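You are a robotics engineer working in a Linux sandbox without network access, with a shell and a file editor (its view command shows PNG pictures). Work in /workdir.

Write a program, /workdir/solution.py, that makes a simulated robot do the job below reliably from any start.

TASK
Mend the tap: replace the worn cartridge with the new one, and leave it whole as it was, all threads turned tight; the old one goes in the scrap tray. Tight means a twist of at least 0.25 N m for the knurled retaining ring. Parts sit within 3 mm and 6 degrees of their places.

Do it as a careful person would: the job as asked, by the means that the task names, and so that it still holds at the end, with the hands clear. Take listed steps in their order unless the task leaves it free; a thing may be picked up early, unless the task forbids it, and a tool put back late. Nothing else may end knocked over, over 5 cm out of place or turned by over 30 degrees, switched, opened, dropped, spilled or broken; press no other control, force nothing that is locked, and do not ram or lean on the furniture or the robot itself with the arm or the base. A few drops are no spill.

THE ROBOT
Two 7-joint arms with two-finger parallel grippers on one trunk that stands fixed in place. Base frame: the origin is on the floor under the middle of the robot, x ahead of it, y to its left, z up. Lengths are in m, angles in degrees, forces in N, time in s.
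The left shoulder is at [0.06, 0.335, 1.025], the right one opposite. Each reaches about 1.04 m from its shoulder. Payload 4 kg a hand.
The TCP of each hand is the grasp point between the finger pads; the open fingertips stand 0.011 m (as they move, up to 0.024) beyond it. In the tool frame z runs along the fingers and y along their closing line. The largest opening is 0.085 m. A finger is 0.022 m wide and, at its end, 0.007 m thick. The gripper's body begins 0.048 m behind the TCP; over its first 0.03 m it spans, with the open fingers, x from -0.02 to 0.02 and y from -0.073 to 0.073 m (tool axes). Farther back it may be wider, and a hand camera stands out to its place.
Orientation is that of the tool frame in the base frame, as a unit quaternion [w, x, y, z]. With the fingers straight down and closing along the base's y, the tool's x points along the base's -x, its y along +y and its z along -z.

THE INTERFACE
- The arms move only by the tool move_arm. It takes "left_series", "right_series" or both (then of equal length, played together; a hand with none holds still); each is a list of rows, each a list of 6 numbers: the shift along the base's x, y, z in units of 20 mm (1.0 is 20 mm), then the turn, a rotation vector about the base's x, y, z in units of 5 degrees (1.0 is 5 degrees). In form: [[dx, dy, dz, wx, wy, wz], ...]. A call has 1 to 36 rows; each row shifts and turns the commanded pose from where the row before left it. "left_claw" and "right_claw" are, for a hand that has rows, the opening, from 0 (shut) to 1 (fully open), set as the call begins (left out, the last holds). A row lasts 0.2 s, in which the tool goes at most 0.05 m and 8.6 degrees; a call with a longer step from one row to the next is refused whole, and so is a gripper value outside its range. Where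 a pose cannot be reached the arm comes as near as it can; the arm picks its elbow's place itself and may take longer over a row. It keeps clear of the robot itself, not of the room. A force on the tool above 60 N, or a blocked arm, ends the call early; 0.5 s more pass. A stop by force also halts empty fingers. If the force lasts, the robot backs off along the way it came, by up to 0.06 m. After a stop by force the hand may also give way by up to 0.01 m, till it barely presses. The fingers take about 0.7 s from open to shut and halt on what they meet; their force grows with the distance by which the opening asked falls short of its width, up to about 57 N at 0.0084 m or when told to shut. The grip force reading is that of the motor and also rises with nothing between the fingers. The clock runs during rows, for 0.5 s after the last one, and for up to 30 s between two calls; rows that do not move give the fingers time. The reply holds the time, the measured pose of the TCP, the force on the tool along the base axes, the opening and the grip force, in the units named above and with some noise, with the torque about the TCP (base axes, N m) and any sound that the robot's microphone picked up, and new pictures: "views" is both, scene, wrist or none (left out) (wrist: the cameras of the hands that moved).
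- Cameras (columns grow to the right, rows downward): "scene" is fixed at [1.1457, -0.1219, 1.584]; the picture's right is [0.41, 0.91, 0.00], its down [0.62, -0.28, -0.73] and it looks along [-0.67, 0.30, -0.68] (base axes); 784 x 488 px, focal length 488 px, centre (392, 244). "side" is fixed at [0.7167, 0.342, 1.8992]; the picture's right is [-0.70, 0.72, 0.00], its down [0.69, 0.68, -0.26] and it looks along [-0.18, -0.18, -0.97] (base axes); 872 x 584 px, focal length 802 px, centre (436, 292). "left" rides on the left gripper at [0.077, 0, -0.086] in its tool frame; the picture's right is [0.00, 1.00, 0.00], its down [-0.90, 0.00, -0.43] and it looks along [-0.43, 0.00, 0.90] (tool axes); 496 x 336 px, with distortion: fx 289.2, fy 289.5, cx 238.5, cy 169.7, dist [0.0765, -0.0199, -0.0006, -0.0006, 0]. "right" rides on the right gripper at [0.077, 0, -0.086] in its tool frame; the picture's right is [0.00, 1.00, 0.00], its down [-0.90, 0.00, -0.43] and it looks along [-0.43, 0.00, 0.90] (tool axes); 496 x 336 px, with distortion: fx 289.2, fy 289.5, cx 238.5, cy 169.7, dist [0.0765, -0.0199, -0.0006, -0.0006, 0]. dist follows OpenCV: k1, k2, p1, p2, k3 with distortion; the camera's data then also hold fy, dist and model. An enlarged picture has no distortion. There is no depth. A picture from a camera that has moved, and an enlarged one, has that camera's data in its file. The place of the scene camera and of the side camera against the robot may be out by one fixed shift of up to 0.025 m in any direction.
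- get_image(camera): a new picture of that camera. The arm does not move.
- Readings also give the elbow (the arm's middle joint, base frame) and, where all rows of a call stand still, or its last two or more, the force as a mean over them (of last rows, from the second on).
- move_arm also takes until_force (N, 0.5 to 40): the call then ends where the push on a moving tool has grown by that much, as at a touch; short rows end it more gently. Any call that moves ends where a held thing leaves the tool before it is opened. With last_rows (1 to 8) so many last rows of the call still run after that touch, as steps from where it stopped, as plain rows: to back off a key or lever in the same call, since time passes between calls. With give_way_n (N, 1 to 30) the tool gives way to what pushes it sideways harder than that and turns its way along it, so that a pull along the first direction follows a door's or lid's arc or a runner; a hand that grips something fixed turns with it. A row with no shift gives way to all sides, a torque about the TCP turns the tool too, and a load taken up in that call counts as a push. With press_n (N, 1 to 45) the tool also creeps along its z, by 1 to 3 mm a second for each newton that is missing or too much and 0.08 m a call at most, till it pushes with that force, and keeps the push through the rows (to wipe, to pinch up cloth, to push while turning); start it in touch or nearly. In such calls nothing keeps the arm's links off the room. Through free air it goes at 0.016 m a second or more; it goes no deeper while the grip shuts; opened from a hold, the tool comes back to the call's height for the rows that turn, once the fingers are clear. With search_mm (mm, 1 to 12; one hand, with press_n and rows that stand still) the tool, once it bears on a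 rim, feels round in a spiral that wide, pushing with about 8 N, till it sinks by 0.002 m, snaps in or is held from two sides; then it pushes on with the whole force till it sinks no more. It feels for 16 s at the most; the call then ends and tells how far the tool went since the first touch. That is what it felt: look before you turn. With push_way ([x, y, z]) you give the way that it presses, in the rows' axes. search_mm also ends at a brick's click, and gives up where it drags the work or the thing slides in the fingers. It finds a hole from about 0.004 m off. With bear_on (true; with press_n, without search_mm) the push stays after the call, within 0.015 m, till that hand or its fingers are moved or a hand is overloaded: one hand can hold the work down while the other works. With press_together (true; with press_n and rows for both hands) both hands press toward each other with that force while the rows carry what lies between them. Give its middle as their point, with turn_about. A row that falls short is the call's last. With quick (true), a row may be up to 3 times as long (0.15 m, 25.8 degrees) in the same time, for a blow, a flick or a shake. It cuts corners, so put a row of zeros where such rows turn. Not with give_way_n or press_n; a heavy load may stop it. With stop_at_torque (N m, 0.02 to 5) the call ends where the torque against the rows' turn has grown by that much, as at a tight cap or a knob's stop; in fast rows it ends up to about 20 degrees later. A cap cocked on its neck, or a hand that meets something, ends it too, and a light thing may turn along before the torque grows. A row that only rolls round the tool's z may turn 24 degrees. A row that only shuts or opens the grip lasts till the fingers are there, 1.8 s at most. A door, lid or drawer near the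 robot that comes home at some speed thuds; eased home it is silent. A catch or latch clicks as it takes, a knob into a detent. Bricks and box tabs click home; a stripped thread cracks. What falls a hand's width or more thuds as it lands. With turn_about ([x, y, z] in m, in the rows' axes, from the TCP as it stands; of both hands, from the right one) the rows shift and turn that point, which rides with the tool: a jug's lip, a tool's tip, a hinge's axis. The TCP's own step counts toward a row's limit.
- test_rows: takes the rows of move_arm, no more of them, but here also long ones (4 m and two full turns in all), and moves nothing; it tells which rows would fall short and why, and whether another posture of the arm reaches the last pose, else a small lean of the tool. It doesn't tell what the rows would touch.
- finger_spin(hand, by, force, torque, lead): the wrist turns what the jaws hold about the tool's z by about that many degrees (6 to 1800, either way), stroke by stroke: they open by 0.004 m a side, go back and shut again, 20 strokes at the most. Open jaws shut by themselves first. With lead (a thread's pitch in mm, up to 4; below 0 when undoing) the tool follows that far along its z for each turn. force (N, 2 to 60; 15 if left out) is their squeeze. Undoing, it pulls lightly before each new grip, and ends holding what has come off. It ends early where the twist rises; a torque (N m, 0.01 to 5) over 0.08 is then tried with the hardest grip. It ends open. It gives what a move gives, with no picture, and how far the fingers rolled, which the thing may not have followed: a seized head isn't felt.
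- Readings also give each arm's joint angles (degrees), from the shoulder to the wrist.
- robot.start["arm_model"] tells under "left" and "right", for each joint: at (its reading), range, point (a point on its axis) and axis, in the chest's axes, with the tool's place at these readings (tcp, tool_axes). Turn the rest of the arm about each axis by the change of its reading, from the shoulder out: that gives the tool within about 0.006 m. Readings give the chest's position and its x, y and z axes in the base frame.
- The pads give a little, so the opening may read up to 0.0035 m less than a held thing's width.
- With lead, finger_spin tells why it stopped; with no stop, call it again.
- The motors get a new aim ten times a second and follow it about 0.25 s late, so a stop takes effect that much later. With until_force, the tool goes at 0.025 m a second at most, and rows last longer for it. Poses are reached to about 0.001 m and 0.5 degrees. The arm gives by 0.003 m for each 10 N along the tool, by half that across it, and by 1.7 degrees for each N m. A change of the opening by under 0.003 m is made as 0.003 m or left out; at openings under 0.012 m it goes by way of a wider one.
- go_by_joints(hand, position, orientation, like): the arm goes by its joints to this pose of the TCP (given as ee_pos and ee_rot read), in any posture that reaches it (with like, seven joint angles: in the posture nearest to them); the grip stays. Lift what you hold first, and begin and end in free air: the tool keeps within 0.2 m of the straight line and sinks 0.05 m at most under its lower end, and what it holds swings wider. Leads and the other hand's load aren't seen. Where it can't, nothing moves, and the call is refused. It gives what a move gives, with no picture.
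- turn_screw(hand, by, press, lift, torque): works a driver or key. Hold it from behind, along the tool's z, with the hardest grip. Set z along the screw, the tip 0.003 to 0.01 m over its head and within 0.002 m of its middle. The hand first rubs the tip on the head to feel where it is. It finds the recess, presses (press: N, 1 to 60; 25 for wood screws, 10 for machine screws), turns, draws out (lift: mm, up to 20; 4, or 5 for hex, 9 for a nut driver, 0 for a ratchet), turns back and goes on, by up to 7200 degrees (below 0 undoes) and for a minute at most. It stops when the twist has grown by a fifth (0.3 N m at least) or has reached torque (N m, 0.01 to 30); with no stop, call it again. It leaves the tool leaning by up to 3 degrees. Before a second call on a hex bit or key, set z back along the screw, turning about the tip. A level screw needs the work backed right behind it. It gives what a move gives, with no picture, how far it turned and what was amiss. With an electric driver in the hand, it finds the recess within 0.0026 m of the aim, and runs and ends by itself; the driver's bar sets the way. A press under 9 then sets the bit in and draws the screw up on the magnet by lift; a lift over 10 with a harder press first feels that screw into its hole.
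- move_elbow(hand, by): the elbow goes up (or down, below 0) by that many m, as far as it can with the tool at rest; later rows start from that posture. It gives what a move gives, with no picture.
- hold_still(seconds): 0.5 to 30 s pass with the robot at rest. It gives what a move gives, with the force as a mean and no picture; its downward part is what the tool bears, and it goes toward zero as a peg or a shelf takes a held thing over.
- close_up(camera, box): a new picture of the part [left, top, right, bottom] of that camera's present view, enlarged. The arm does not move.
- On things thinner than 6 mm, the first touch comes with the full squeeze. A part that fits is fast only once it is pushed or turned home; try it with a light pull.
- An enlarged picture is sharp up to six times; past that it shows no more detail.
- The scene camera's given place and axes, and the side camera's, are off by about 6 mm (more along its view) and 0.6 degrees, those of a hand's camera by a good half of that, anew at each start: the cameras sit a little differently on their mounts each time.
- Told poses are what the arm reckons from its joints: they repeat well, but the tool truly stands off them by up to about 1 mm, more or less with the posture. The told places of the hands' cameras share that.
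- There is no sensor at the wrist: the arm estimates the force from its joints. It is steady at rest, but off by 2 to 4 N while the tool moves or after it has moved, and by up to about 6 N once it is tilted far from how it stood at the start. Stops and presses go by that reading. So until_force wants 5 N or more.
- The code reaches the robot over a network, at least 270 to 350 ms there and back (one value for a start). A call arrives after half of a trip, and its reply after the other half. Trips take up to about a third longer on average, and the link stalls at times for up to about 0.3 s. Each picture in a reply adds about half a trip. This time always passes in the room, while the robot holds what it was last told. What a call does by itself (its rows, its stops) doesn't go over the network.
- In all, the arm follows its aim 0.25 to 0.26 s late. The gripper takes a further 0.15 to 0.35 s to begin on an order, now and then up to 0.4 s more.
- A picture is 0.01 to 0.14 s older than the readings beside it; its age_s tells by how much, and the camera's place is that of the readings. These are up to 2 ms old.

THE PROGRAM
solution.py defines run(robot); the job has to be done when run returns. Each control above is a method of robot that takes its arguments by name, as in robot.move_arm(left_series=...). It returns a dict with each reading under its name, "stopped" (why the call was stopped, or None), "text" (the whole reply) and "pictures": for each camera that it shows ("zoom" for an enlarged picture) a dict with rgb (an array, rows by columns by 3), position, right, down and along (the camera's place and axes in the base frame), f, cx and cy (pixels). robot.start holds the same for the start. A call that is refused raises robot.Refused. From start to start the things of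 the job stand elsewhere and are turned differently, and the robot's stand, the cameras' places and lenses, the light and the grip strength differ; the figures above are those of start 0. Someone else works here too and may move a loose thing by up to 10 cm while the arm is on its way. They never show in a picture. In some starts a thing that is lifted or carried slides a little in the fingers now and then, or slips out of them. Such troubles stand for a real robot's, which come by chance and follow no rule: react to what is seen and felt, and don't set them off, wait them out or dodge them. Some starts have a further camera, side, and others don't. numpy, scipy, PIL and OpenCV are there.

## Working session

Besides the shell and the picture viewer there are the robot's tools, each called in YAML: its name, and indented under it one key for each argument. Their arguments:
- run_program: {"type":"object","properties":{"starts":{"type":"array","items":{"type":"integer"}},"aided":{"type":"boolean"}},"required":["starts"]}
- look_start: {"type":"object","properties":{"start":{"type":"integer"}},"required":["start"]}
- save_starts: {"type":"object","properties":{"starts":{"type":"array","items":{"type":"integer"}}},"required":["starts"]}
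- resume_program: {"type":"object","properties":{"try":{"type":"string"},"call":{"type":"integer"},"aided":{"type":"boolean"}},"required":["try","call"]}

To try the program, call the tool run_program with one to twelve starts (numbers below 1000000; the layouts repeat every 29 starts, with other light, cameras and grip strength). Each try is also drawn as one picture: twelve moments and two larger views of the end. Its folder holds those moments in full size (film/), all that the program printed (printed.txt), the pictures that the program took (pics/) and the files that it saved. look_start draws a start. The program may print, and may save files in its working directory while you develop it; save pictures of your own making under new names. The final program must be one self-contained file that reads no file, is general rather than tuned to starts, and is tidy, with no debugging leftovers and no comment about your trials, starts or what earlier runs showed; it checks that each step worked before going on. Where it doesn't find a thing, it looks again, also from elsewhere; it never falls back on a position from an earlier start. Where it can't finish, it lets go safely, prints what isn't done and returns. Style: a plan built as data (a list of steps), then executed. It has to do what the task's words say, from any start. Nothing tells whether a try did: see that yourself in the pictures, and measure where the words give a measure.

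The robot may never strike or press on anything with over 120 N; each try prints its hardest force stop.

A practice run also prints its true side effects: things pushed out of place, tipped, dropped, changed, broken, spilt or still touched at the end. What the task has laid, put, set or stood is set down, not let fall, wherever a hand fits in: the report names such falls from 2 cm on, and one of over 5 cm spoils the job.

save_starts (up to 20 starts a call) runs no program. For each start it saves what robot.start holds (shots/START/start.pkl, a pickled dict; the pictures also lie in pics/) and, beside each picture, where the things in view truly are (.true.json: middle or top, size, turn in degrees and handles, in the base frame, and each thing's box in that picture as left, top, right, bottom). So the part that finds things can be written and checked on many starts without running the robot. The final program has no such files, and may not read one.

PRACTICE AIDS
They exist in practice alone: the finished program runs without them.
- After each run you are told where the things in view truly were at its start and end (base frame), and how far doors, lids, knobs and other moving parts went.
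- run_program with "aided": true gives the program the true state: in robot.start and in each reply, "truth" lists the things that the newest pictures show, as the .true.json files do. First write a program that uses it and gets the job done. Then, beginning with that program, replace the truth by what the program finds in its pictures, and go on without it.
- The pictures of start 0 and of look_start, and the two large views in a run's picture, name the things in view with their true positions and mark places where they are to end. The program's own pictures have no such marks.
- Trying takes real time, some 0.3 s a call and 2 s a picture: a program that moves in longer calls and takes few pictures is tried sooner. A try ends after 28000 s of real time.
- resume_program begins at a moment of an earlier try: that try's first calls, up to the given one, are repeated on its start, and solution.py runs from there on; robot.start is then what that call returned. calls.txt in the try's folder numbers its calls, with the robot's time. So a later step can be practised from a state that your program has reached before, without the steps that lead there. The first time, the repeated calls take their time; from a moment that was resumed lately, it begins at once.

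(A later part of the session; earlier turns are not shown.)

```bash
cd /workdir; cat dev/p2.py
```

```text
# ---------------------------------------------------------------- shapes

class Shape:
    """The edges that a thing shows, in its own frame: z is its axis, the origin is at its foot.

    rims are level circles (radius, height, y of the middle). lines are straight edges (start, end, sign),
    brighter to their left with sign 1, darker with -1, either with 0. bars are cylinders (start, end,
    radius); so are rods, but those only take up room and hide what lies behind them.
    """

    GAP = 0.002

    def __init__(self, rims=(), bars=(), lines=(), rods=()):
        self.rims, self.lines = list(rims), list(lines)
        self.bars, self.rods = ([(np.array(start, float), np.array(end, float), radius) for start, end, radius in kind]
                                for kind in (bars, [*rods, *bars]))
        rows = [np.zeros((0, 7))] + [self.line(*line) for line in lines]
        for radius, height, y in rims:
            angles = np.linspace(0, 360, max(12, int(6.3 * radius / self.GAP)), endpoint=False)
            rows.append(np.c_[radius * heading(angles) + [0, y, height], heading(angles + 90), 0 * angles])
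        self.edges = np.concatenate(rows)
        self.points = np.concatenate([self.edges] + [row for eye in np.eye(3) for row in self.flanks(eye)])[:, :3]

    def line(self, start, end, sign):
        along = np.subtract(end, start)
        count = max(2, int(norm(along) / self.GAP))
        points = start + np.outer(np.arange(0.5, count) / count, along)
        return np.c_[points, np.tile([*along / norm(along), sign], (count, 1))]

    def flanks(self, eye):
        """The lines along which the sight from eye grazes the bars."""
        for start, end, radius in self.bars:
            axis = (end - start) / norm(end - start)
            aside = np.cross(axis, eye - start)
            share = radius / max(norm(aside), 1e-9)
            for side in (-1, 1) if share < 0.5 else ():
                offset = share * (side * np.sqrt(1 - share ** 2) * aside + share * np.cross(aside, axis))
                yield self.line(start + offset, end + offset, 0)

    def outline(self, eye):
        """Points, tangents and signs of the edges that are in sight from eye."""
        rows = np.concatenate([self.edges, *self.flanks(eye)])
        rows = rows[~self.hides(rows[:, :3], eye)]
        return rows[:, :3], rows[:, 3:6], rows[:, 6]

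    def hides(self, points, eye):
        hidden = np.zeros(len(points), bool)
        for start, end, radius in self.rods:
            length = norm(end - start)
            axis = (end - start) / length
            offset, ray = points - start, eye - points
            level, rise = offset @ axis, ray @ axis + 1e-9
            enter, leave = np.sort(np.clip([-level / rise, (length - level) / rise], 0, 1), 0)
            offset, ray = offset - np.outer(level, axis), ray - np.outer(rise, axis)
            nearest = np.clip(-(offset * ray).sum(1) / ((ray * ray).sum(1) + 1e-12), enter, leave)
            hidden |= (leave - enter > 1e-3) & (norm(offset + nearest[:, None] * ray, axis=1) < radius - 3e-4)
        return hidden


def drum(radius, low, high):
    return low * UP, high * UP, radius


def rectangle(box, height, sign):
    left, right, low, high = box
    corners = np.array([[left, low, height], [right, low, height], [right, high, height], [left, high, height]])
    return [(corners[k - 1], corners[k], sign) for k in range(4)]


@dataclass(frozen=True, eq=False)
class Part:
    """A part of the tap. Heights on the tap are those of the part's foot over the bench."""
    name: str
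    shape: Shape
    width: float  # between the fingers
    tips: float  # how high over its foot the fingertips take it when it stands
    seat: float  # on the tap, when home
    proud: float  # how much higher it may rest when it is only set on
    free: float  # on the tap, where it hangs clear of all that is under it
    waist: float  # where along its axis the pads take it when it has fallen over
    floor: float  # and how far the fingertips stay over what it lies on

    def sunk(self):
        """Its shape on the tap, whose body hides what is down in the bore."""
        body = drum(0.021, -self.seat, BORE_TOP - self.seat)
        return Shape(self.shape.rims, self.shape.bars, rods=self.shape.rods + [body])

    def middle(self, pose):
        return carried(pose, self.shape.points).mean(-2)

    def lowest(self, pose):
        return min(pose[2, 3], carried(pose, self.shape.points)[:, 2].min())

    def resting(self, axes):
        """The pose with these axes in which it rests on the origin."""
        pose = frame(axes=axes)
        return frame(-self.footing(pose), axes)

    def footing(self, pose):
        return np.r_[self.middle(pose)[:2], self.lowest(pose)]

    def settled(self, pose):
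        """The pose into which it tips, onto an end or onto its side, when it is let go."""
        hinge = heading(bearing(pose[:3, 2]) + 90)
        axes = turn((90 * round(tilt_of(pose) / 90) - tilt_of(pose)) * hinge) @ pose[:3, :3]
        return frame(self.footing(pose)) @ self.resting(axes)


HUB_TOP = [(0.0161, 0.034, 0), (0.0201, 0.0299, 0), (0.0026, 0.0341, -0.004), (0.0026, 0.0341, 0.004)]
HUB_SIDE = [(0.0202, z, 0) for z in (0, 0.0087, 0.0246)] + [(0.0141, 0, 0)]
LEVER = [((0.02, y, 0.03), (0.058, y, 0.03), 0.0029) for y in (-0.0046, 0.0046, 0)]
HANDLE = Part("handle", Shape(HUB_TOP + HUB_SIDE, rods=LEVER[2:], bars=[
                  drum(0.0201, 0, 0.0299), *LEVER[:2], ((0.058, -0.005, 0.03), (0.058, 0.005, 0.03), 0.003)]),
              width=0.0392, tips=0.004, seat=0.124, proud=0.004, free=0.159, waist=0.008, floor=0.014)
HUB = replace(HANDLE, shape=Shape(HUB_TOP[:2] + HUB_SIDE, [drum(0.0201, 0, 0.0299)]))
RING = Part("ring", Shape([(0.0251, 0.0195, 0), (0.0127, 0.0195, 0), (0.0254, 0, 0), (0.0228, 0, 0)],
                          [drum(0.0253, 0, 0.018)]),
            width=0.0495, tips=0.0025, seat=0.102, proud=0.007, free=0.159, waist=0.013, floor=0.0025)
WORN = Part("worn cartridge", Shape([(0.0175, z, 0) for z in (0.003, 0.007, 0.035)]
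                                    + [(0.0121, z, 0) for z in (0.043, 0.048, 0.0522)] + [(0.0034, 0.0705, 0)],
                                    [drum(0.0175, 0, 0.035), drum(0.0121, 0.035, 0.0522), drum(0.0046, 0.053, 0.069)]),
            width=0.024, tips=0.040, seat=0.078, proud=0.004, free=0.130, waist=0.049, floor=0.0025)
NEW = replace(WORN, name="new cartridge")
PITCH, BORE_TOP = 0.0015, 0.112

# The tap's x axis is its spout; it stands on a dark plate that bears a white label.
PLATE, LABEL, PLATE_TOP = (-0.0855, 0.0855, -0.0553, 0.0855), (-0.0757, 0.0757, 0.0321, 0.0809), 0.012
TAP_RODS = [drum(0.026, 0, 0.122), ((0.02, 0, 0.075), (0.178, 0, 0.111), 0.014),
            ((0.175, 0, 0.111), (0.178, 0, 0.086), 0.012)]
TAP = Shape(lines=rectangle(LABEL, PLATE_TOP, 1) + rectangle(PLATE, 0.0095, -1),
            rods=TAP_RODS + [drum(0.02, 0.1, 0.154), ((0.02, 0, 0.151), (0.064, 0, 0.151), 0.01)])
WHOLE_TAP = Shape(rims=[(radius, HANDLE.seat + height, y) for radius, height, y in HUB_TOP],
                  lines=TAP.lines, rods=TAP.rods)
TRAY, TRAY_FLOOR = (-0.06, 0.06, -0.05, 0.05), 0.004


# ---------------------------------------------------------------- pictures

WAYS = 12  # the directions of edges that are told apart


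def disc(size):
    return cv2.getStructuringElement(cv2.MORPH_ELLIPSE, (size, size))


class View:
    """A picture with its camera. mount is the live correction of a hand camera's told pose."""

    def __init__(self, picture, mount=np.zeros(6), tool=None, opening=0.0):
        self.picture, self.mount, self.tool = picture, mount, tool
        self.rgb = picture["rgb"].astype(np.float32)
        self.told = frame(picture["position"], np.column_stack([picture[k] for k in ("right", "down", "along")]))
        self.smooth = cv2.GaussianBlur(np.sqrt(self.rgb + 4) * 16, (0, 0), 0.8)
        self.clear = np.pad(np.ones(np.subtract(self.rgb.shape[:2], 2), np.float32), 1)
        if tool is not None:
            for side, block in itertools.product((-1, 1), finger_blocks(opening)):
                self.blank(carried(tool, grid(*block) * [1, side, 1]))

    def blank(self, corners):
        """Leave out what lies behind a thing with these corners."""
        cv2.fillConvexPoly(self.clear, cv2.convexHull(self.project(corners).round().astype(np.int32)), 0)

    @property
    def pose(self):
        return nudged(self.told, self.mount)

    def shows(self, points):
        return sample(self.clear, self.project(np.atleast_2d(points))) > 0.99

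    def grain(self):
        """The direction of the edge at each pixel, as a vector of twice its angle, short where it is faint."""
        soft = cv2.GaussianBlur(self.smooth, (0, 0), 0.7)
        across, down = (cv2.Sobel(soft, cv2.CV_32F, *order) / 8 for order in ((1, 0), (0, 1)))
        xx, yy, xy = (across * across).mean(2), (down * down).mean(2), (across * down).mean(2)
        return np.dstack([xx - yy, 2 * xy]) * (self.clear / (xx + yy + 12))[..., None]

    def streaks(self):
        """A layer for each direction: how clearly an edge runs that way within about a millimetre of each pixel."""
        reach, layers = max(1, round(self.picture["f"] / 300)), []
        for way in heading(np.arange(WAYS) * 360 / WAYS):
            layer = np.maximum(self.grain @ way[:2], 0) ** 2 / (norm(self.grain, axis=2) + 1e-6)
            layer = cv2.dilate(cv2.GaussianBlur(np.float32(layer), (0, 0), 0.8), disc(2 * reach + 1))
            layers.append(cv2.GaussianBlur(layer, (0, 0), reach / 2))
        return (layers - np.mean(layers, 0) / 2) * self.clear

    def project(self, points):
        pose, lens = self.pose, self.picture
        x, y, depth = np.moveaxis((points - pose[:3, 3]) @ pose[:3, :3], -1, 0)
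        x, y = x / np.maximum(depth, 0.005), y / np.maximum(depth, 0.005)
        if lens.get("dist") is not None:
            k1, k2, p1, p2, k3 = lens["dist"]
            r2 = np.minimum(x * x + y * y, 2.0)
            gain = 1 + r2 * (k1 + r2 * (k2 + r2 * k3))
            x, y = (x * gain + 2 * p1 * x * y + p2 * (r2 + 2 * x * x),
                    y * gain + 2 * p2 * x * y + p1 * (r2 + 2 * y * y))
        return np.stack([lens["f"] * x + lens["cx"], lens.get("fy", lens["f"]) * y + lens["cy"]], -1) - 0.5

    def scale(self, point):
        """Pixels to the metre at a point."""
        return self.picture["f"] / max((point - spot(self.pose)) @ self.pose[:3, 2], 0.02)

    def normals(self, points, tangents):
        """The pixels of edge points and their unit normals, toward the edges' left as seen from above."""
        pixels = self.project(points)
        along = self.project(points + 1e-4 * tangents) - pixels
        return pixels, along[..., ::-1] * [1, -1] / (norm(along, axis=-1, keepdims=True) + 1e-12)

    def from_above(self, centre, half, step):
        """The picture laid onto the level square about centre: its points, colours and where it is known."""
        side = span(half, step)
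        points = (centre + grid(side, side, [0])).reshape(len(side), len(side), 3)
        return points, sample(self.rgb, self.project(points)), self.shows(points)


def fingertips(opening):
    """How far the fingertips stand beyond the TCP."""
    return 0.0243 - 1.85 * opening ** 2


def finger_blocks(opening):
    """The x, y and z ranges, in tool axes, of the boxes that one finger and its knuckle fill."""
    inner = opening / 2
    return [((-0.012, 0.012), (inner, inner + 0.010), (-0.03, fingertips(opening) + 0.001)),
            ((-0.016, 0.016), (inner + 0.006, inner + 0.02), (-0.04, fingertips(opening) - 0.028)),
            ((-0.020, 0.020), (inner + 0.006, 0.075), (-0.05, -0.03))]


def sample(image, pixels):
    """The image at these pixels; zero outside it."""
    shape = pixels.shape[:-1] + image.shape[2:]
    if not pixels.size:
        return np.zeros(shape, np.float32)
    flat = pixels.reshape(-1, pixels.shape[-2], 2).astype(np.float32)
    return cv2.remap(image, flat, None, cv2.INTER_LINEAR).reshape(shape)


def seen_outline(view, shape, pose):
    return shape.outline(spot(inverse(pose) @ view.pose))


def find_edges(view, shape, pose, reach):
    """For each outline point in sight: the point, the edge found within reach of it, its normal and weight."""
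    points, tangents, signs = seen_outline(view, shape, pose)
    pixels, normals = view.normals(carried(pose, points), tangents @ pose[:3, :3].T)
    reach = max(reach * view.scale(spot(pose)), 2.0)
    steps = span(reach + 1, 0.5)
    probes = pixels[:, None] + steps[:, None] * normals[:, None]
    sideways = normals[:, None, ::-1] * [1, -1]
    profile = sum(sample(view.smooth, probes + k * sideways) for k in (-1, 0, 1)) / 3
    slope = np.gradient(profile, 0.5, axis=1)
    strength = np.where(signs[:, None] == 0, norm(slope, axis=2) / 1.73, signs[:, None] * slope.mean(2))
    before, middle, after = strength[:, :-2], strength[:, 1:-1], strength[:, 2:]
    peaks = (middle > before) & (middle >= after) & (middle > 1.5)
    worth = peaks * np.sqrt(np.abs(middle)) * np.exp(-(steps[1:-1] / reach) ** 2)
    rows, peak = np.arange(len(points)), worth.argmax(1)
    before, middle, after = before[rows, peak], middle[rows, peak], after[rows, peak]
    shift = steps[1:-1][peak] + 0.25 * (after - before) / np.maximum(2 * middle - before - after, 1e-6)
    found = worth[rows, peak] > 0
    weight = found * np.abs(middle) / (np.abs(middle) + 4)
    keep = sample(view.clear, probes[:, np.abs(steps) <= 2]).min(1) > 0.99
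    return points[keep], (pixels + (found * shift)[:, None] * normals)[keep], normals[keep], weight[keep]


def misses(view, pose, edges):
    points, pixels, normals, _ = edges
    return ((view.project(carried(pose, points)) - pixels) * normals).sum(1)


def refine(views, shape, start, play, reaches=(0.003, 0.002, 0.001, 0.001), mount_play=None):
    """Fit a pose to the edges, and give it with the share of the outline that lies on one.

    play says how far the pose may be out, along and about the base's axes. With mount_play the
    correction of the camera's mount is fitted too.
    """
    mount = views[0].mount
    values = np.zeros(6) if mount_play is None else np.r_[np.zeros(6), mount / mount_play]

    def apply(values):
        if mount_play is not None:
            mount[:] = values[6:] * mount_play
        return shifted(start, values[:6] * play)

    def errors(values):
        pose = apply(values)
        gaps = np.concatenate([misses(view, pose, found) for view, found in zip(views, edges)])
        return np.r_[weights * gaps / np.sqrt(1 + np.abs(gaps) / slack + (gaps / slack) ** 2 / 4), values]

    for reach in reaches:
        edges = [find_edges(view, shape, apply(values), reach) for view in views]
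        weights = np.concatenate([found[3] for found in edges]) * 2
        slack = max(0.5, reach * views[0].scale(spot(start)) / 2)
        values = least_squares(errors, values, max_nfev=8).x
    pose = apply(values)
    on_edge = np.concatenate([
        (found[3] > 0) & (np.abs(misses(view, pose, found)) < 0.6 + view.scale(spot(pose)) / 8000)
        for view, found in zip(views, edges)])
    return pose, on_edge.sum() / max(len(on_edge), 40)


def best_of(views, shape, poses):
    """Of poses that lie close together, the one whose outline runs best along the edges, with its score."""
    along = shown = 0
    for view in views:
        points, tangents, _ = seen_outline(view, shape, poses[len(poses) // 2])
        pixels, normals = view.normals(carried(poses, points), tangents @ np.swapaxes(poses[:, :3, :3], 1, 2))
        along += (sample(view.grain, pixels) * heading(2 * bearing(normals))[..., :2]).sum((1, 2))
        shown += np.maximum(sample(view.clear, pixels).sum(1), 0.8 * len(points))
    scores = along / shown
    return scores.max(), poses[scores.argmax()]


def block(half, step, heights=(0,)):
    return grid(span(half, step), span(half, step), heights)


def slide(views, shape, pose, shifts):
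    """Slide a pose by the shift at which its outline fits best, and give it with its score."""
    found = shown = 0
    for view in views:
        points, tangents, _ = seen_outline(view, shape, pose)
        points = carried(pose, points[::2])
        pixels, normals = view.normals(points, tangents[::2] @ pose[:3, :3].T)
        moves = view.project(points.mean(0) + shifts) - view.project(points.mean(0))
        columns, rows = (np.clip(np.int32(pixels[:, k] + 0.5) + np.int32(moves[:, None, k].round()), 0, size - 1)
                         for k, size in enumerate(view.clear.shape[::-1]))
        ways = np.int32(np.round(bearing(normals) * WAYS / 180)) % WAYS
        found += view.streaks[ways, rows, columns].sum(1)
        shown += (view.clear[rows, columns].sum(1) + len(points)) / 2
    scores = found / shown
    return scores.max(), frame(shifts[scores.argmax()]) @ pose


def merit(views, shape, start, play, reaches):
    """Fit a pose, and rate it by both the place and the direction of the edges."""
    pose, _ = refine(views, shape, start, np.array(play), reaches)
    pose = best_of(views, shape, pose @ upright(0 * UP, span(6 * abs(pose[2, 2]), 0.5)))[1]
    pose, share = refine(views, shape, pose, np.array(play), (0.0005,))
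    return (share + best_of(views, shape, pose[None])[0]) / 2, pose


def best(fits):
    """Of pairs of a score and a pose, the one that scores highest."""
    return max(fits, key=lambda fit: fit[0])


def ranked(fits, count=None):
    """The poses of the best fits."""
    return [pose for _, pose in sorted(fits, key=lambda fit: -fit[0])[:count]]


def match_tap(view, centre, half, step=0.003):
    """The score and the pose at which plate and label fit best, on the bench within half of centre."""
    margin = round(0.125 / step)
    points, rgb, known = view.from_above(centre + PLATE_TOP * UP, half + margin * step, step)
    level = cv2.GaussianBlur(np.log(rgb[..., 0] + 10), (0, 0), 0.9)
    slope = np.dstack(np.gradient(level)) * cv2.erode(known.astype(np.float32), np.ones((5, 5)))[..., None]
    slope /= norm(slope, axis=2, keepdims=True) + 0.05
    edges, tangents, signs = Shape(lines=TAP.lines).outline(UP)
    fits = []
    for yaw in range(0, 360, 5):
        template = np.zeros((2 * margin + 1, 2 * margin + 1, 2), np.float32)
        cells = np.round(edges @ turn(yaw * UP).T / step).astype(int) + margin
        np.add.at(template, (cells[:, 0], cells[:, 1]), (signs[:, None] * tangents @ turn((yaw + 90) * UP).T)[:, :2])
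        scores = cv2.matchTemplate(slope, template, cv2.TM_CCORR) / len(edges)
        row, column = np.unravel_index(scores.argmax(), scores.shape)
        fits.append((scores.max(), upright(points[row + margin, column + margin] - PLATE_TOP * UP, yaw)))
    return best(fits)


def is_red(rgb):
    return rgb[..., 0] > 1.7 * rgb[..., 1:].max(-1) + 8


def is_blue(rgb):
    return rgb[..., 2] > np.maximum(1.5 * rgb[..., 0], 1.2 * rgb[..., 1]) + 6


def patches(view, colour, centre, half, shorter, longer, step=0.002):
    """Poses of the patches of a colour, level with centre, whose sides lie within the given ranges."""
    points, rgb, known = view.from_above(centre, half, step)
    mask = cv2.morphologyEx((colour(rgb) & known).astype(np.uint8), cv2.MORPH_CLOSE, np.ones((4, 4)))
    mask = cv2.morphologyEx(mask, cv2.MORPH_OPEN, np.ones((5, 5)))
    found = []
    for contour in cv2.findContours(mask, cv2.RETR_EXTERNAL, cv2.CHAIN_APPROX_SIMPLE)[0]:
        corners = points[0, 0] + step * np.c_[cv2.boxPoints(cv2.minAreaRect(contour))[:, ::-1], np.zeros(4)]
        short, long = sorted([corners[1] - corners[0], corners[2] - corners[1]], key=norm)
        if (shorter[0] < norm(short) < shorter[1] and longer[0] < norm(long) < longer[1]
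                and cv2.contourArea(contour) * step ** 2 > 0.55 * norm(short) * norm(long)):
            found.append(upright(corners.mean(0), bearing(long)))
    return sorted(found, key=lambda pose: norm(spot(pose) - centre))


def tray_patches(view, ground, half):
    found = patches(view, is_red, ground + 0.02 * UP, half, (0.088, 0.135), (0.108, 0.16))
    return [raised(pose, -0.02) for pose in found]


def blue_patches(view, ground, half):
    found = patches(view, is_blue, ground + 0.028 * UP, half, (0.02, 0.05), (0.025, 0.1))
    return [raised(pose, -0.028) for pose in found]


def colour_fits(view, part, pose):
    """The new cartridge is blue, and no other part is."""
    points = carried(pose, 0.015 * heading(np.arange(0, 360, 15)) + 0.034 * UP)
    pixels = view.project(points[view.shows(points)])
    return len(pixels) > 4 and (is_blue(sample(view.rgb, pixels)).mean() > 0.35) == (part is NEW)


def tilts(most, step=10):
    """Turns that tilt the vertical all ways, by up to most."""
    return [turn(tilt * heading(way)) for tilt in np.arange(0, most + 1, step)
            for way in np.linspace(0, 360, max(1, round(360 * np.sin(np.radians(tilt)) / step)), endpoint=False)]


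def fit_freely(views, part, shape, body, starts, shifts, trust):
    """The score and the pose of a part whose round body lies at one of the starts, give or take the shifts.

    trust tells for a pose, from 0 to 1, whether the part can be there.
    """
    def rated(score, pose):
        return score * trust(pose), pose

    guesses, fits, middle = [], [], frame(body.points[:, 2].mean() * UP)
    for score, pose in sorted([slide(views, body, start, shifts) for start in starts], key=lambda fit: -fit[0])[:300]:
        if all(pose[:3, 2] @ other[:3, 2] < 0.9 or norm(spot(pose) - spot(other)) > 0.02 for _, other in guesses):
            guesses.append(best([rated(score, pose @ upright(0 * UP, yaw)) for yaw in range(0, 360, 90)]))
    for pose in ranked(guesses, 6):
        for tilt, half in (10, 0.003), (3, 0.001):
            pose = best([slide(views, body, pose @ middle @ frame(axes=axes) @ inverse(middle),
                               block(half, half / 3, span(half, half / 3))) for axes in tilts(tilt, tilt / 2)])[1]
        pose = best([rated(*slide(views, shape, pose @ upright(0 * UP, yaw), block(0, 1)))
                     for yaw in range(0, 360 if part is HANDLE else 1, 3)])[1]
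        score, pose = merit(views, shape, pose, [0.001, 0.001, 0.001, 2, 2, 2], (0.001, 0.001))
        fits.append(rated(score * any(colour_fits(view, part, pose) for view in views), pose))
    return best(fits)


def held_pose(view, close, part, expected):
    """The score and the pose of a held part, which may have slid down and swung between the pads."""
    pad = view.tool @ frame((fingertips(part.width) - 0.007) * UP)
    slides = grid(span(0.005, 0.001), [0], span(0.007, 0.001) + 0.004, [0], [0], [0])
    guesses = [best_of([view], part.shape, nudged(pad, slides + [0, 0, 0, 0, swing, 0]) @ inverse(pad) @ expected)
               for swing in span(21, 3)]
    fits = [merit([close], part.shape, start, [0.001, 0.001, 0.001, 1.5, 1.5, 1.5], (0.0015, 0.001, 0.0005))
            for start in [expected] + ranked(guesses, 3)]
    return max(fits, key=lambda fit: fit[0] - 3 * norm(spot(fit[1]) - spot(expected)))
```

```bash
cd /workdir; cat dev/p3.py
```

```text
# ---------------------------------------------------------------- arms

FULL_OPENING = 0.085
GIVE = 1.7  # degrees that the arm gives for each N m
STILL = [0.0] * 6


def attitude(yaw, lean=(0, 0, 0)):
    """Fingers down, turned by yaw and then leant; the camera stands on the side opposite to yaw."""
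    return turn(lean) @ turn(np.multiply.outer(yaw, UP)) @ FINGERS_DOWN


def leant(yaw, lean):
    """The attitude at a yaw, leant about the closing line so that the fingers point to the camera's side."""
    return attitude(yaw, lean * heading(yaw + 90))


def yaw_and_lean(pose):
    hinge = np.cross(-UP, pose[:3, 2])
    lean = hinge / max(norm(hinge), 1e-9) * np.degrees(np.arctan2(norm(hinge), -pose[2, 2]))
    return bearing(turn(-lean) @ pose[:3, 1]) - 90, lean


class Linkage:
    """An arm's joints, to tell which poses it reaches with its elbow up."""

    def __init__(self, start, name):
        model, chest = start["arm_model"][name], frame(start["chest position"], np.transpose(start["chest axes"]))
        self.rest, self.limits = np.array(model["at"], float), np.array(model["range"], float)
        self.points = carried(chest, model["point"])
        self.axes = np.array(model["axis"]) @ chest[:3, :3].T
        self.axes /= norm(self.axes, axis=1, keepdims=True)
        self.tool = chest @ frame(model["tcp"], Rotation.from_matrix(np.transpose(model["tool_axes"])).as_matrix())
        _, points, axes = self.chain(np.zeros(7))
        self.shoulder, self.swing, self.roll = points[1], np.sign(axes[0, 2]), np.sign(axes[6, 2])

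    def chain(self, angles):
        pose, points, axes = np.eye(4), [], []
        for point, axis, spin in zip(self.points, self.axes, turn(self.axes * (angles - self.rest)[:, None])):
            points.append(pose[:3, :3] @ point + pose[:3, 3])
            axes.append(pose[:3, :3] @ axis)
            pose = pose @ frame(point - spin @ point, spin)
        return pose @ self.tool, np.array(points), np.array(axes)

    def azimuth(self, point):
        return bearing(point - self.shoulder)

    def twist(self, pose):
        """How far the wrist is turned from its middle, where the camera is on the far side."""
        return wrap(yaw_and_lean(pose)[0] - self.azimuth(spot(pose)) - 180)

    def posture(self, goal):
        """Joint angles for a pose, with the elbow bent and no joint near its stop, or None."""
        low, high = self.limits[:, 0] + 5, self.limits[:, 1] - 5
        angles = np.array([self.swing * self.azimuth(spot(goal)), 30, 0, 60, 0, 90, -self.roll * self.twist(goal)])
        for _ in range(30):
            angles = np.clip(angles, low, high)
            pose, points, axes = self.chain(angles)
            error = np.r_[spot(goal) - spot(pose), 0.3 * np.radians(turn_between(pose[:3, :3], goal[:3, :3]))]
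            if norm(error) < 3e-4:
                return angles if angles[3] > 14 else None
            effect = np.r_[np.cross(axes, spot(pose) - points).T, 0.3 * axes.T] * [1, 1, 0, 1, 1, 1, 1]
            change = np.degrees(effect.T @ np.linalg.solve(effect @ effect.T + 1e-4 * np.eye(6), error))
            angles = angles + change * min(1, 20 / np.abs(change).max())
        return None


class Arm:
    """One arm with its gripper and camera. aim is the pose that it was last told to take."""

    def __init__(self, robot, name):
        self.robot, self.name, self.reply = robot, name, robot.start
        self.linkage = Linkage(robot.start, name)
        self.aim = self.pose
        self.mount = np.zeros(6)
        self.sounds = []

    def reading(self, name):
        return np.array(self.reply[f"{self.name}_{name}"])

    @property
    def pose(self):
        return frame(self.reading("ee_pos"), Rotation.from_quat(np.roll(self.reading("ee_rot"), -1)).as_matrix())

    @property
    def opening(self):
        return float(self.reading("width"))

    @property
    def torque(self):
        """The torque on the tool about the vertical: the mean of what is read and of what the arm's give tells."""
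        return (self.reading("wrist_torque")[2] + turn_between(self.aim[:3, :3], self.pose[:3, :3])[2] / GIVE) / 2

    def note(self, reply, aim=None):
        """Keep a reply's readings and sounds, and tell why its call was stopped."""
        self.reply = reply
        self.aim = self.pose if aim is None or reply["stopped"] or "out of reach" in reply["text"] else aim
        for line in reply["text"].splitlines():
            if line.startswith("heard:"):
                self.sounds += re.findall("snap|pop", line)
        if "left the tool" in reply["text"]:
            raise Slip("it slipped out of the fingers")
        return reply["stopped"]

    def play(self, rows, opening=None, **options):
        rows, aim = np.array(rows, float), self.aim
        for row in rows:
            aim = frame(spot(aim) + 0.02 * row[:3], turn(5 * row[3:]) @ aim[:3, :3])
        options[f"{self.name}_series"] = rows.tolist()
        if opening is not None:
            options[f"{self.name}_claw"] = float(min(opening / FULL_OPENING, 1.0))
        return self.note(self.robot.move_arm(**options), None if "press_n" in options else aim)

    def grip(self, opening):
        self.play([STILL], opening)

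    def shift(self, rise=0.0, yaw=0.0, rows=1, **options):
        """Rise and turn from the present aim, and let the tool settle."""
        return self.play([[0, 0, rise / 0.02 / rows, 0, 0, yaw / 5 / rows]] * rows + [STILL], **options)

    def spin(self, **options):
        return self.note(self.robot.finger_spin(hand=self.name, **options))

    def go(self, goal, pace, opening=None, **options):
        """Play the rows to goal, turning the wrist the way its joint allows; tell why they were stopped."""
        start, linkage = self.aim, self.linkage
        (yaw, lean), (_, end_lean) = yaw_and_lean(start), yaw_and_lean(goal)
        twist = -linkage.roll * self.reading("joint angles")[6]
        twist += wrap(linkage.twist(start) - twist)
        swing = linkage.twist(goal) - twist + wrap(linkage.azimuth(spot(goal)) - linkage.azimuth(spot(start)))
        way = spot(goal) - spot(start)
        count = int(np.ceil(max(1, norm(way) / pace, np.hypot(swing, norm(end_lean - lean)) / 8)))
        axes = [attitude(yaw + swing * t, lean + (end_lean - lean) * t) for t in np.linspace(0, 1, count + 1)]
        rows = [np.r_[way / count / 0.02, turn_between(a, b) / 5] for a, b in zip(axes, axes[1:])] + [STILL]
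        for first in range(0, len(rows), 36):
            stopped = self.play(rows[first:first + 36], opening, **options)
            if stopped:
                return stopped
        return None

    def move(self, goal, opening=None, pace=0.03, slack=0.004):
        """Go straight to a pose through free air, or to within slack of it."""
        if np.allclose(goal, self.aim, atol=1e-4) and (opening is None or abs(opening - self.opening) < 0.002):
            return
        for _ in range(3):
            stopped = self.go(goal, pace, opening)
            if stopped:
                raise Trouble(f"the arm was stopped: {stopped}")
            if norm(spot(self.pose) - spot(goal)) < 0.002 and norm(turn_between(self.pose[:3, :3], goal[:3, :3])) < 1.2:
                return
            self.aim = self.pose
        if norm(spot(self.pose) - spot(goal)) > slack:
            raise Shortfall("the arm does not get to its pose")

    def feel_to(self, goal, pace=0.002):
        """Go slowly toward a pose; tell whether something was met on the way."""
        return bool(self.go(goal, pace, until_force=7))

    def swing_to(self, goal):
        """Go to a pose by the joints, into the posture with the elbow up."""
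        angles = self.linkage.posture(goal)
        if angles is None:
            raise Trouble("the pose is out of reach")
        quaternion = np.roll(Rotation.from_matrix(goal[:3, :3]).as_quat(), 1)
        stopped = self.note(self.robot.go_by_joints(hand=self.name, position=spot(goal).tolist(),
                                                    orientation=quaternion.tolist(), like=angles.tolist()))
        if stopped:
            raise Trouble(f"the arm was stopped: {stopped}")

    def lift_elbow(self):
        """Bring the elbow back up if long turns of the wrist have swung it aside."""
        if abs(self.reading("joint angles")[2]) > 45:
            self.note(self.robot.move_elbow(hand=self.name, by=0.2))

    def rest(self):
        """Stand the hand high at its own side, with the camera toward the work."""
        side = np.sign(self.linkage.shoulder[1])
        self.swing_to(frame([0.30, 0.50 * side, 1.24], leant(-55 * side, -20)))

    def view(self, picture):
        return View(picture, self.mount, self.pose, self.opening)

    def look(self):
        return self.view(self.robot.get_image(camera=self.name)["pictures"][self.name])

    def enlarge(self, view, point, half):
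        """An enlarged picture of what lies within half of a point in the present view."""
        size = np.array(view.rgb.shape[1::-1])
        reach = np.clip(half * view.scale(point) * size / size[1], size / 12, size / 2)
        middle = np.clip(view.project(point), reach, size - reach)
        box = np.r_[middle - reach, middle + reach].astype(int).tolist()
        return self.view(self.robot.close_up(camera=self.name, box=box)["pictures"]["zoom"])
```

```bash
cd /workdir; sed -n 1,480p dev/p4.py
```

```text
# ---------------------------------------------------------------- room on the bench

LYING = 0.015  # about how high over the bench the middle of a fallen part is


class Ground:
    """A map of where the bench is bare wood, round the tap. Each view has a vote on what it shows."""
    HALF, STEP = 0.42, 0.002

    def __init__(self, tap, views):
        self.centre = spot(tap)
        maps = [view.from_above(self.centre, self.HALF, self.STEP) for view in views]
        self.points = maps[0][0]
        local = carried(inverse(tap), self.points)
        self.under_tap = inside(local, widened(PLATE, 0.006)) | inside(local, (0, 0.19, -0.014, 0.014))
        self.border = inside(local, widened(PLATE, 0.035)) & ~inside(local, widened(PLATE, 0.012))
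        samples = np.concatenate([rgb[known & self.border & (rgb.max(2) < 250)] for _, rgb, known in maps])
        self.wood = np.median(self.yellowness(samples))
        self.votes = self.to_thing = self.to_brink = np.zeros(self.border.shape)

    @staticmethod
    def yellowness(rgb):
        return np.log((rgb[..., 1] + 10) / (rgb[..., 2] + 10))

    def hidden(self, view, rods, height=0.0):
        """The cells that the rods hide from a view, with a margin."""
        points = self.points.reshape(-1, 3) + height * UP
        return morph(Shape(rods=rods).hides(points, spot(view.pose)).reshape(self.border.shape), cv2.MORPH_DILATE, 9)

    def add(self, view, rods):
        _, rgb, known = view.from_above(self.centre, self.HALF, self.STEP)
        known = morph(known, cv2.MORPH_ERODE, 9) & ~self.hidden(view, rods)
        rgb = cv2.GaussianBlur(cv2.morphologyEx(rgb, cv2.MORPH_CLOSE, np.ones((3, 3))), (0, 0), 0.8)
        sharp = norm(np.gradient(np.log(rgb[..., 2] + 10)), axis=0) > 0.11
        yellow, glare = self.yellowness(rgb) - self.wood, rgb[..., 1] > 235
        thing = morph(sharp | (yellow > 0.15) | (yellow < -0.09) & ~glare, cv2.MORPH_CLOSE, 7)
        self.vote(known * np.where(thing, -1.1, np.where(glare, 0.3, 1.0)))

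    def avoid(self, point):
        self.vote(-4 * (self.distances(point) < 0.03))

    def vote(self, votes):
        self.votes = np.clip(self.votes + votes, -2, 2)
        taken = morph((self.votes <= 0) | self.under_tap, cv2.MORPH_OPEN, 3)
        labels = cv2.connectedComponents(np.uint8(~taken))[1]
        bare = np.isin(labels, labels[self.border]) & ~taken
        wide = morph(bare, cv2.MORPH_OPEN, 9) | self.under_tap
        bench = cv2.fillConvexPoly(np.uint8(wide), cv2.convexHull(cv2.findNonZero(np.uint8(wide))), 1)
        self.to_thing, self.to_brink = (
            self.STEP * cv2.distanceTransform(np.pad(np.uint8(mask), 1), cv2.DIST_L2, 5)[1:-1, 1:-1]
            for mask in (bare, bench))

    def distances(self, point):
        return norm((self.points - point)[..., :2], axis=2)

    def cells(self, points):
        cells = np.round((points - self.points[0, 0])[..., :2] / self.STEP).astype(int)
        return tuple(np.moveaxis(np.clip(cells, 0, len(self.points) - 1), -1, 0))

    def room(self, points):
        """How far it is from each point to the nearest thing on the bench, or to its edge."""
        return self.to_thing[self.cells(points)]

    def inland(self, points):
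        """How far it is from each point to the bench's edge."""
        return self.to_brink[self.cells(points)]

    def harm(self, points, heights):
        """How bad it would be for a part to fall from these heights onto these points."""
        return heights * (1 + 40 * lack(self.room(points), 0.06)) + 25 * lack(self.inland(points), 0.04 + heights)

    def slopes(self, view, rods):
        """How the colours slope in a view, at the height of a lying part; where it shows, and where rods hide it."""
        _, rgb, known = view.from_above(self.centre + LYING * UP, self.HALF, self.STEP)
        slopes = np.dstack(np.gradient(cv2.GaussianBlur(np.log(rgb + 10), (0, 0), 0.8), axis=(0, 1)))
        hidden = self.hidden(view, rods, LYING)
        return slopes * ~hidden[..., None], morph(known, cv2.MORPH_ERODE, 7), hidden

    def changes(self, views, rods, old_views, old_rods):
        """For each cell, the share of the views that show something new there, against old ones from their poses."""
        changed, shown = 0, 0.3
        for view, old_view in zip(views, old_views):
            (now, known, hidden), (then, was_known, _) = self.slopes(view, rods), self.slopes(old_view, old_rods)
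            known &= was_known & ~hidden
            new = norm(now - then, axis=2) > 0.14 + 0.4 * cv2.dilate(norm(then, axis=2), np.ones((3, 3)))
            changed, shown = changed + morph(new & known, cv2.MORPH_CLOSE, 9) * known, shown + known
        return changed / shown

    def news(self, changes, near):
        """The places on the bench that have changed most, those near a point first."""
        heat = cv2.GaussianBlur(changes * (self.to_brink > 0), (0, 0), 0.012 / self.STEP)
        weight = np.exp(-self.distances(near) / 0.5)
        for _ in range(4):
            cell = np.unravel_index((heat * weight).argmax(), heat.shape)
            if heat[cell] > 0.12:
                yield self.points[cell]
            heat[self.distances(self.points[cell]) < 0.05] = 0


def morph(mask, kind, size):
    return cv2.morphologyEx(np.uint8(mask), kind, disc(size)) > 0


def lack(value, wanted):
    return np.maximum(wanted - value, 0)


def hand_balls(opening):
    """Middles and radii of balls that wrap the fingers, knuckles, body, camera and wrist, in tool axes."""
    half = [(0, opening / 2 + 0.005, 0.010, 0.012), (0, opening / 2 + 0.014, -0.018, 0.018),
            (0, opening / 8 + 0.043, -0.055, 0.022), (0.08, 0.02, -0.095, 0.028)]
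    balls = [(x, side * y, z, radius) for x, y, z, radius in half for side in (-1, 1)]
    balls = np.array(balls + [(0, 0, -0.09, 0.045), (0, 0, -0.15, 0.048), (0, 0, -0.21, 0.048)])
    return balls[:, :3], balls[:, 3]


def distance_to_rod(points, start, end):
    share = np.clip((points - start) @ (end - start) / norm(end - start) ** 2, 0, 1)
    return norm(points - start - share[..., None] * (end - start), axis=-1)


def grasp_pose(part, pose, yaw, lean):
    """The tool's pose that takes a part with the ends of the pads."""
    axes, angle = leant(yaw, lean), np.radians(abs(lean))
    corner = 0.007 * np.cos(angle) + 0.011 * np.sin(angle)  # how far the fingertips reach under the grip
    if is_standing(pose):
        pad = point_of(pose, part.tips + corner)
    else:
        pad = point_of(pose, part.waist)
        pad[2] = max(pad[2], part.lowest(pose) + part.floor + corner)
    return frame(pad - (fingertips(part.width) - 0.007) * axes[:, 2], axes)


def setting_lean(in_hand):
    """The hand's lean that sets a part down as nearly upright as it can, and the quarter turns then left.

    The part may still be tilted a little at that lean, as far as it rights itself; that tilt is given too.
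    """
    lean = np.degrees(np.arctan2(in_hand[0, 2], -in_hand[2, 2]))
    for left, slack in (0, 20), (1, 8), (-1, 8), (2, 8):
        wanted = wrap(lean + 90 * left)
        given = np.clip(wanted, -32, 48)
        if abs(wanted - given) <= slack:
            break
    return given, abs(left), abs(wanted - given)


def turning_cost(in_hand):
    _, left, tilt = setting_lean(in_hand)
    return 0.12 * left + 0.0008 * tilt


def backed_off(tool, distance):
    return tool @ frame(-distance * UP)


# ---------------------------------------------------------------- the job

BENCH_GUESS = 0.85  # only to find the tap; its true height is measured there
TRAVEL = 0.215  # the height over the bench at which the empty hand's TCP goes about
LEVELS = np.array([0.06, 0.085, 0.115, 0.143, 0.165])  # and those at which a held part's foot may go
CLUTTER = 0.055  # how high the other things on the bench are taken to be
HOVER = 0.06  # how far back along its axis the hand waits before a grasp
AXIAL = [(0, 0), (0, HOVER / 2), (0, HOVER), (0.04, HOVER), (0.08, HOVER)]  # ways of the hand: up and back
VERTICAL = [(0.04, 0), (0.08, 0)]
PLAY = 0.022  # how much wider than a part the fingers open
MOUNT_PLAY = np.array([0.003, 0.003, 0.003, 0.35, 0.35, 0.35])
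HOME = 0.0022  # a part that is seen no higher than this over its home is home
TIGHT = 0.25  # N m


class Job:
    """What is known of the work, and the moves and looks that the steps are made of."""

    def __init__(self, robot):
        self.robot = robot
        self.arms = [Arm(robot, name) for name in ("left", "right")]
        self.arm = self.tap = self.tray = self.ground = None
        self.bench = BENCH_GUESS
        self.poses = {}  # where each part rests; for the held one, where it was taken from
        self.homes = {}  # how high over each seat its part was first seen: so it looks when it is home
        self.held = self.in_hand = None
        self.fallen = set()  # parts that have not been seen since they slipped
        self.blocked = []  # grasps that have just failed
        self.old_views, self.old_rods = [], []  # the bench as it was before the work began

    def on_tap(self, height, yaw=None):
        return upright(point_of(self.tap, height), yaw_of(self.tap) if yaw is None else yaw)

    def is_on_tap(self, pose):
        return apart(pose, self.tap) < 0.02 and pose[2, 3] > self.bench + 0.06

    def is_in_tray(self, part, pose):
        middle = carried(inverse(self.tray), part.middle(pose)[None])[0]
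        return inside(middle, widened(TRAY, -0.008)) and middle[2] < 0.045

    def is_seated(self, part, pose):
        return apart(pose, self.tap) < 0.003 and tilt_of(pose) < 6 and abs(self.over_seat(part, pose)) < 0.01

    def over_seat(self, part, pose):
        return pose[2, 3] - point_of(self.tap, part.seat)[2]

    def shape_of(self, part, pose):
        return part.sunk if self.is_on_tap(pose) else part.shape

    def rods(self, but=None):
        """The room that the tap and its parts take up, wherever they are known to be."""
        things = [(self.tap, TAP_RODS)]
        things += [(self.arm.pose @ self.in_hand if part is self.held else pose, part.shape.rods)
                   for part, pose in self.poses.items() if part is not but and part not in self.fallen]
        return [(*carried(pose, [start, end]), radius) for pose, rods in things for start, end, radius in rods]

    # ---- getting about

    def outward(self, pose):
        """The yaw at which the wrist is in the middle of its range, over a pose."""
        return self.arm.linkage.azimuth(spot(pose)) + 180

    def reaches(self, *tools):
        """Whether the arm can take each of these poses, and rise from it."""
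        linkage = self.arm.linkage
        return all(abs(linkage.twist(pose)) < 145 and linkage.posture(pose) is not None
                   for tool in tools for pose in (tool, raised(tool, 0.06)))

    def leaning(self, point, axes, place):
        """The first pose place(axes) that is within reach, with the tool leant ever more outward."""
        hinge = heading(self.arm.linkage.azimuth(point) - 90)
        for lean in [*range(0, 52, 4), -8, -16, -24]:
            pose = place(turn(lean * hinge) @ axes)
            if self.arm.linkage.posture(pose) is not None:
                return pose
        raise Trouble("the place is out of reach")

    def overhead(self, tool, height=TRAVEL):
        point = np.r_[spot(tool)[:2], self.bench + height]
        return self.leaning(point, tool[:3, :3], lambda axes: frame(point, axes))

    def facing(self, point, yaw, height=TRAVEL, lean=0):
        """A pose at a height over the bench, with the fingers pointing at a point."""
        drop = self.bench + height - point[2]
        return self.leaning(point, leant(yaw, lean), lambda axes: frame(point + axes[:, 2] * drop / axes[2, 2], axes))

    def rise(self):
        """Go up to the height of travel, at first without turning the tool."""
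        arm = self.arm
        height = arm.pose[2, 3] - self.bench
        if height < TRAVEL - 0.01:
            arm.move(self.overhead(arm.aim, min(height + 0.055, TRAVEL)), pace=0.012, slack=0.03)
        if height < TRAVEL - 0.065:
            arm.move(self.overhead(arm.aim), slack=0.02)

    def travel(self, tool, opening=None):
        """Go to a pose with the hand empty; by the joints, if the wrist comes to a stop on the straight way."""
        self.rise()
        self.arm.lift_elbow()
        try:
            self.arm.move(tool, opening)
        except Shortfall:
            self.arm.move(self.overhead(self.arm.aim, TRAVEL + 0.07), slack=0.1)
            self.arm.swing_to(self.overhead(tool, TRAVEL + 0.07))
            self.arm.move(tool, opening)

    def headroom(self, points, lean):
        """How high over each point the held part's foot has to be, for it and the leaning hand to pass."""
        needed = np.where(self.ground.room(points) < 0.03, LEVELS[1], LEVELS[0])
        flare = np.tan(np.radians(min(lean + 28, 66)))
        for start, end, radius in self.rods(self.held):
            bulge = radius * norm((end - start)[:2]) / norm(end - start)
            for point in np.linspace(start, end, 6):
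                gaps = np.maximum(norm((points - point)[..., :2], axis=-1) - radius - 0.065, 0)
                needed = np.maximum(needed, point[2] - self.bench + bulge + 0.015 - gaps / flare)
        return needed

    def route(self, start, end, lean):
        """The corners of a way for the held part's foot that is low, over bare bench and far from its edge."""
        bends = (start + end) / 2 + grid(span(0.12, 0.02), span(0.12, 0.02), [0])
        heights = np.linspace(LEVELS[:, None], LEVELS, 16, axis=-1)
        legs = []  # the cost for each bend, each level at the leg's tip and each level at the bend
        for tip in start, end:
            path, height = np.linspace(tip, bends, 16, axis=1)[:, None, None], tip[2] - self.bench
            climbs = np.abs(LEVELS - height) * self.ground.harm(tip, (LEVELS + height) / 2)
            legs.append(norm((bends - tip)[:, None, None, :2], axis=-1) * self.ground.harm(path, heights).mean(-1)
                        + climbs[:, None] + 100 * lack(heights, self.headroom(path, lean)).max(-1))
        costs = legs[0].min(1) + legs[1].min(1)
        bend, level = np.unravel_index(costs.argmin(), costs.shape)
        first, last = (leg[bend, :, level].argmin() for leg in legs)
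        return np.c_[np.array([start, bends[bend], end])[:, :2], LEVELS[[first, level, last]]]

    def carry(self, tool):
        """Bring the held part to over a pose of the tool."""
        arm, ends = self.arm, (self.arm.aim, tool)
        hangs = [end[2, 3] - self.held.lowest(end @ self.in_hand) for end in ends]
        leans = [yaw_and_lean(end)[1] for end in ends]
        first, bend, last = self.route(*(spot(end) - hang * UP for end, hang in zip(ends, hangs)),
                                       max(map(norm, leans)))
        twist = np.mean([arm.linkage.twist(end) for end in ends])
        midway = frame(bend, attitude(self.outward(frame(bend)) + twist, np.mean(leans, 0)))
        arm.move(self.overhead(arm.aim, first[2] + hangs[0]), pace=0.012, slack=0.02)
        if apart(*ends) > 0.03:
            arm.move(self.overhead(midway, bend[2] + max(hangs)), pace=0.02, slack=0.02)
        arm.move(self.overhead(tool, last[2] + hangs[1]), pace=0.02)
        if arm.opening < self.held.width - 0.008:
            raise Slip("the fingers are empty")

    def crowding(self, tools, part, way, opening=None):
        """How much the hand lacks of easy room among all else but a part, on a way to each of these poses."""
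        middles, radii = hand_balls(part.width + PLAY if opening is None else opening)
        balls = carried(tools, middles)
        swept = np.array([balls + lift * UP - back * tools[:, None, :3, 2] for lift, back in way])
        gaps = np.min([distance_to_rod(swept, start, end) - radius for start, end, radius in self.rods(part)], (0, 1))
        gaps = (gaps - radii).min(-1)
        room = np.maximum(self.ground.room(balls), balls[..., 2] - self.bench - self.clutter(balls)) - radii
        return (lack(gaps, 0.02) + 5 * lack(gaps, 0.004) + 100 * lack(gaps, -0.004)
                + 0.3 * lack(room, 0.012).sum(-1) + lack(room, 0).sum(-1))

    def clutter(self, points):
        """How high the things near each point are taken to be, the tap's rods apart."""
        return np.where(inside(carried(inverse(self.tap), points), widened(PLATE, 0.012)), PLATE_TOP, CLUTTER)

    # ---- looking

    def look_at(self, point, yaw, height=TRAVEL, lean=0):
        self.travel(self.facing(point, yaw, height, lean), FULL_OPENING)
        return self.arm.look()

    def looks_round(self, point):
        """Views of a place from above, and then of the bench round it."""
        for twist, way in enumerate([None, *range(0, 360, 60)]):
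            place = point if way is None else point + 0.23 * heading(yaw_of(self.tap) + way)
            if way is None or 0.3 < norm((place - self.arm.linkage.shoulder)[:2]) < 0.9:
                yield self.look_at(place, self.outward(frame(place)) + 40 * (twist % 3 - 1), TRAVEL + 0.06)

    def blank_tap(self, view, part):
        """Leave the tall things out of a view: they may hide some of a part on the bench."""
        corners = np.concatenate([heading(np.arange(0, 360, 30)), [UP, -UP]])
        for start, end, radius in self.rods(part):
            points = np.linspace(start, end, 12)
            points = points[points[:, 2] > self.bench + 0.072]
            if len(points):
                view.blank((points[:, None] + radius * corners).reshape(-1, 3))

    def track_tap(self, view, half=0.0):
        """Follow the tap, which stands loose, by its plate; tell whether that was seen."""
        start = self.tap
        if half:
            guess = match_tap(view, spot(self.tap), half)[1]
            start = frame(spot(guess), turn(wrap(yaw_of(guess) - yaw_of(start)) * UP) @ start[:3, :3])
        pose, share = refine([view], TAP, start, np.array([0.003, 0.003, 0, 0, 0, 2]), (0.005, 0.003, 0.001, 0.001))
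        if share < 0.6:
            return not half and self.track_tap(view, 0.12)
        for part, place in self.poses.items():
            if self.is_on_tap(place):
                self.poses[part] = pose @ inverse(self.tap) @ place
        self.tap = pose
        return True

    def enlarge(self, view, part, pose):
        return self.arm.enlarge(view, part.middle(pose), 0.055 if part is HANDLE else 0.04)

    def find(self, view, part, last, wanted=0.55):
        """Place a part that rests about as last says, from the present view; tell whether it does."""
        shape, seated = self.shape_of(part, last), self.is_seated(part, last)
        if not self.is_on_tap(last):
            self.blank_tap(view, part)
        start = last if seated else slide([view], shape, last, block(0.022, 0.001))[1]
        if part is HANDLE or not is_standing(last):
            pivot = spot(start) if is_standing(last) else part.middle(start)
            start = best_of([view], shape, upright(pivot, span(12, 1)) @ frame(-pivot) @ start)[1]
        close = self.enlarge(view, part, start)
        if not self.is_on_tap(last):
            self.blank_tap(close, part)
        play = [0.001, 0.001, 0.0001, 0, 0, 2]
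        if seated:
            heights = part.seat + np.arange(-0.002, 0.01, 0.0005)
            start = best_of([close], shape, upright([point_of(self.tap, z) for z in heights], yaw_of(start)))[1]
            play, wanted = [0.0002, 0.0002, 0.001, 0, 0, 2], 0.46
        score, pose = merit([close], shape, start, play, (0.002, 0.001))
        if score < wanted or not colour_fits(close, part, pose):
            return False
        if seated:
            self.homes.setdefault(part.seat, self.over_seat(part, pose))
        self.poses[part] = pose
        return True

    def close_looks(self, part, point):
        """Views of a point from three sides on which little is in the way, and their enlargements."""
        def drawback(twists):
            return sum(hidden[twist] for twist in twists) + 0.006 * lack(np.diff(twists), 100).sum()

        things, eye = Shape(rods=self.rods(part)), inverse(self.old_views[0].tool) @ self.old_views[0].pose
        tools = {twist: self.facing(point, self.outward(frame(point)) + twist, TRAVEL + 0.015, -15)
                 for twist in range(-120, 121, 20)}
        hidden = {twist: things.hides(point + block(0.02, 0.01), spot(tool @ eye)).mean()
                  for twist, tool in tools.items()}
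        views, closes = [], []
        for twist in min(itertools.combinations(sorted(tools), 3), key=drawback):
            self.travel(tools[twist], FULL_OPENING)
            views.append(self.arm.look())
            closes.append(self.arm.enlarge(views[-1], point, 0.065))
        return views, closes

    def make_out_on_tap(self, part):
        """The score and the pose of a part, if it is caught on the tap: higher than its seat, or askew."""
        views, closes = self.close_looks(part, part.middle(self.on_tap(part.seat + 0.01)))
        self.track_tap(views[1])
        starts = [frame(point_of(self.tap, part.seat), axes) for axes in tilts(48, 12)]
        return fit_freely(closes, part, part.sunk, (HUB if part is HANDLE else part).sunk, starts,
                          block(0.012, 0.002, np.arange(0, 0.04, 0.002)), lambda pose: 1)

    def make_out(self, part, place, changes):
        """The score and the pose of a part, if it is what has changed at a place: it may lie or lean any way."""
        def trust(pose):
            new = changes[self.ground.cells(carried(pose, body.shape.points))].mean()
            return min(2 * new, 1) * np.clip(1.3 + (part.lowest(pose) - self.bench) / 0.01, 0, 1)

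        body, closes = HUB if part is HANDLE else part, self.close_looks(part, place + LYING * UP)[1]
        for view in closes:
            self.blank_tap(view, part)
        starts = np.concatenate([frame(place + block(0.03, 0.03)) @ body.resting(axes) for axes in tilts(180, 15)])
        return fit_freely(closes, part, part.shape, body.shape, starts,
                          block(0.014, 0.002, np.linspace(0, PLATE_TOP, 4)), trust)

    def search(self, part):
        """Ever more fits of a lost part: on the tap, and then wherever the bench is not as it was."""
        last, views = self.poses[part], []
        if apart(last, self.tap) < 0.1:
            yield self.make_out_on_tap(part)
        for old in self.old_views:
            self.travel(old.tool, FULL_OPENING)
            views.append(self.arm.look())
        changes = self.ground.changes(views, self.rods(part), self.old_views, self.old_rods)
        for place in self.ground.news(changes, spot(last)):
            yield self.make_out(part, place, changes)

    def locate(self, part, yaw=None):
        """Find a part where it was last, or else search for it."""
        last = self.poses[part]
        if part not in self.fallen:
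            view = self.look_at(np.r_[part.middle(last)[:2], self.bench], self.outward(last) if yaw is None else yaw)
            if apart(view.tool, self.tap) < 0.1:
                self.track_tap(view)
            if self.find(view, part, self.poses[part]):
                return self.poses[part]
        self.fallen.add(part)
        score, pose = 0, None
        for fit in self.search(part):
            score, pose = best([(score, pose), fit])
            if score > 0.55:
                break
        if score < 0.4:
            raise Trouble(f"the {part.name} is not to be seen")
        self.fallen.discard(part)
        self.poses[part] = pose
        return pose

    def inspect(self, part):
        """How much higher than home a part stands on the tap."""
        pose = self.locate(part)
        if not self.is_seated(part, pose):
            raise Trouble(f"the {part.name} does not sit on the tap")
        return self.over_seat(part, pose) - self.homes.get(part.seat, 0)

    def find_tray(self):
        for view in self.looks_round(spot(self.tray)):
            found = tray_patches(view, spot(self.tray), 0.26)
            if found:
                self.tray = found[0]
                return view
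        raise Trouble("the scrap tray is not to be seen")

    def tray_cover(self, view):
        """The share of the tray's floor, as far as a view can show it, that is not red."""
        points, rgb, known = view.from_above(point_of(self.tray, 0.015), 0.07, 0.002)
        floor = known & inside(carried(inverse(self.tray), points), widened(TRAY, -0.012))
        hidden = Shape(rods=self.rods() if self.held else ()).hides(points[floor], spot(view.pose))
        return (~is_red(rgb[floor][~hidden])).sum() / max((~hidden).sum(), 1)

    # ---- taking and letting go
```

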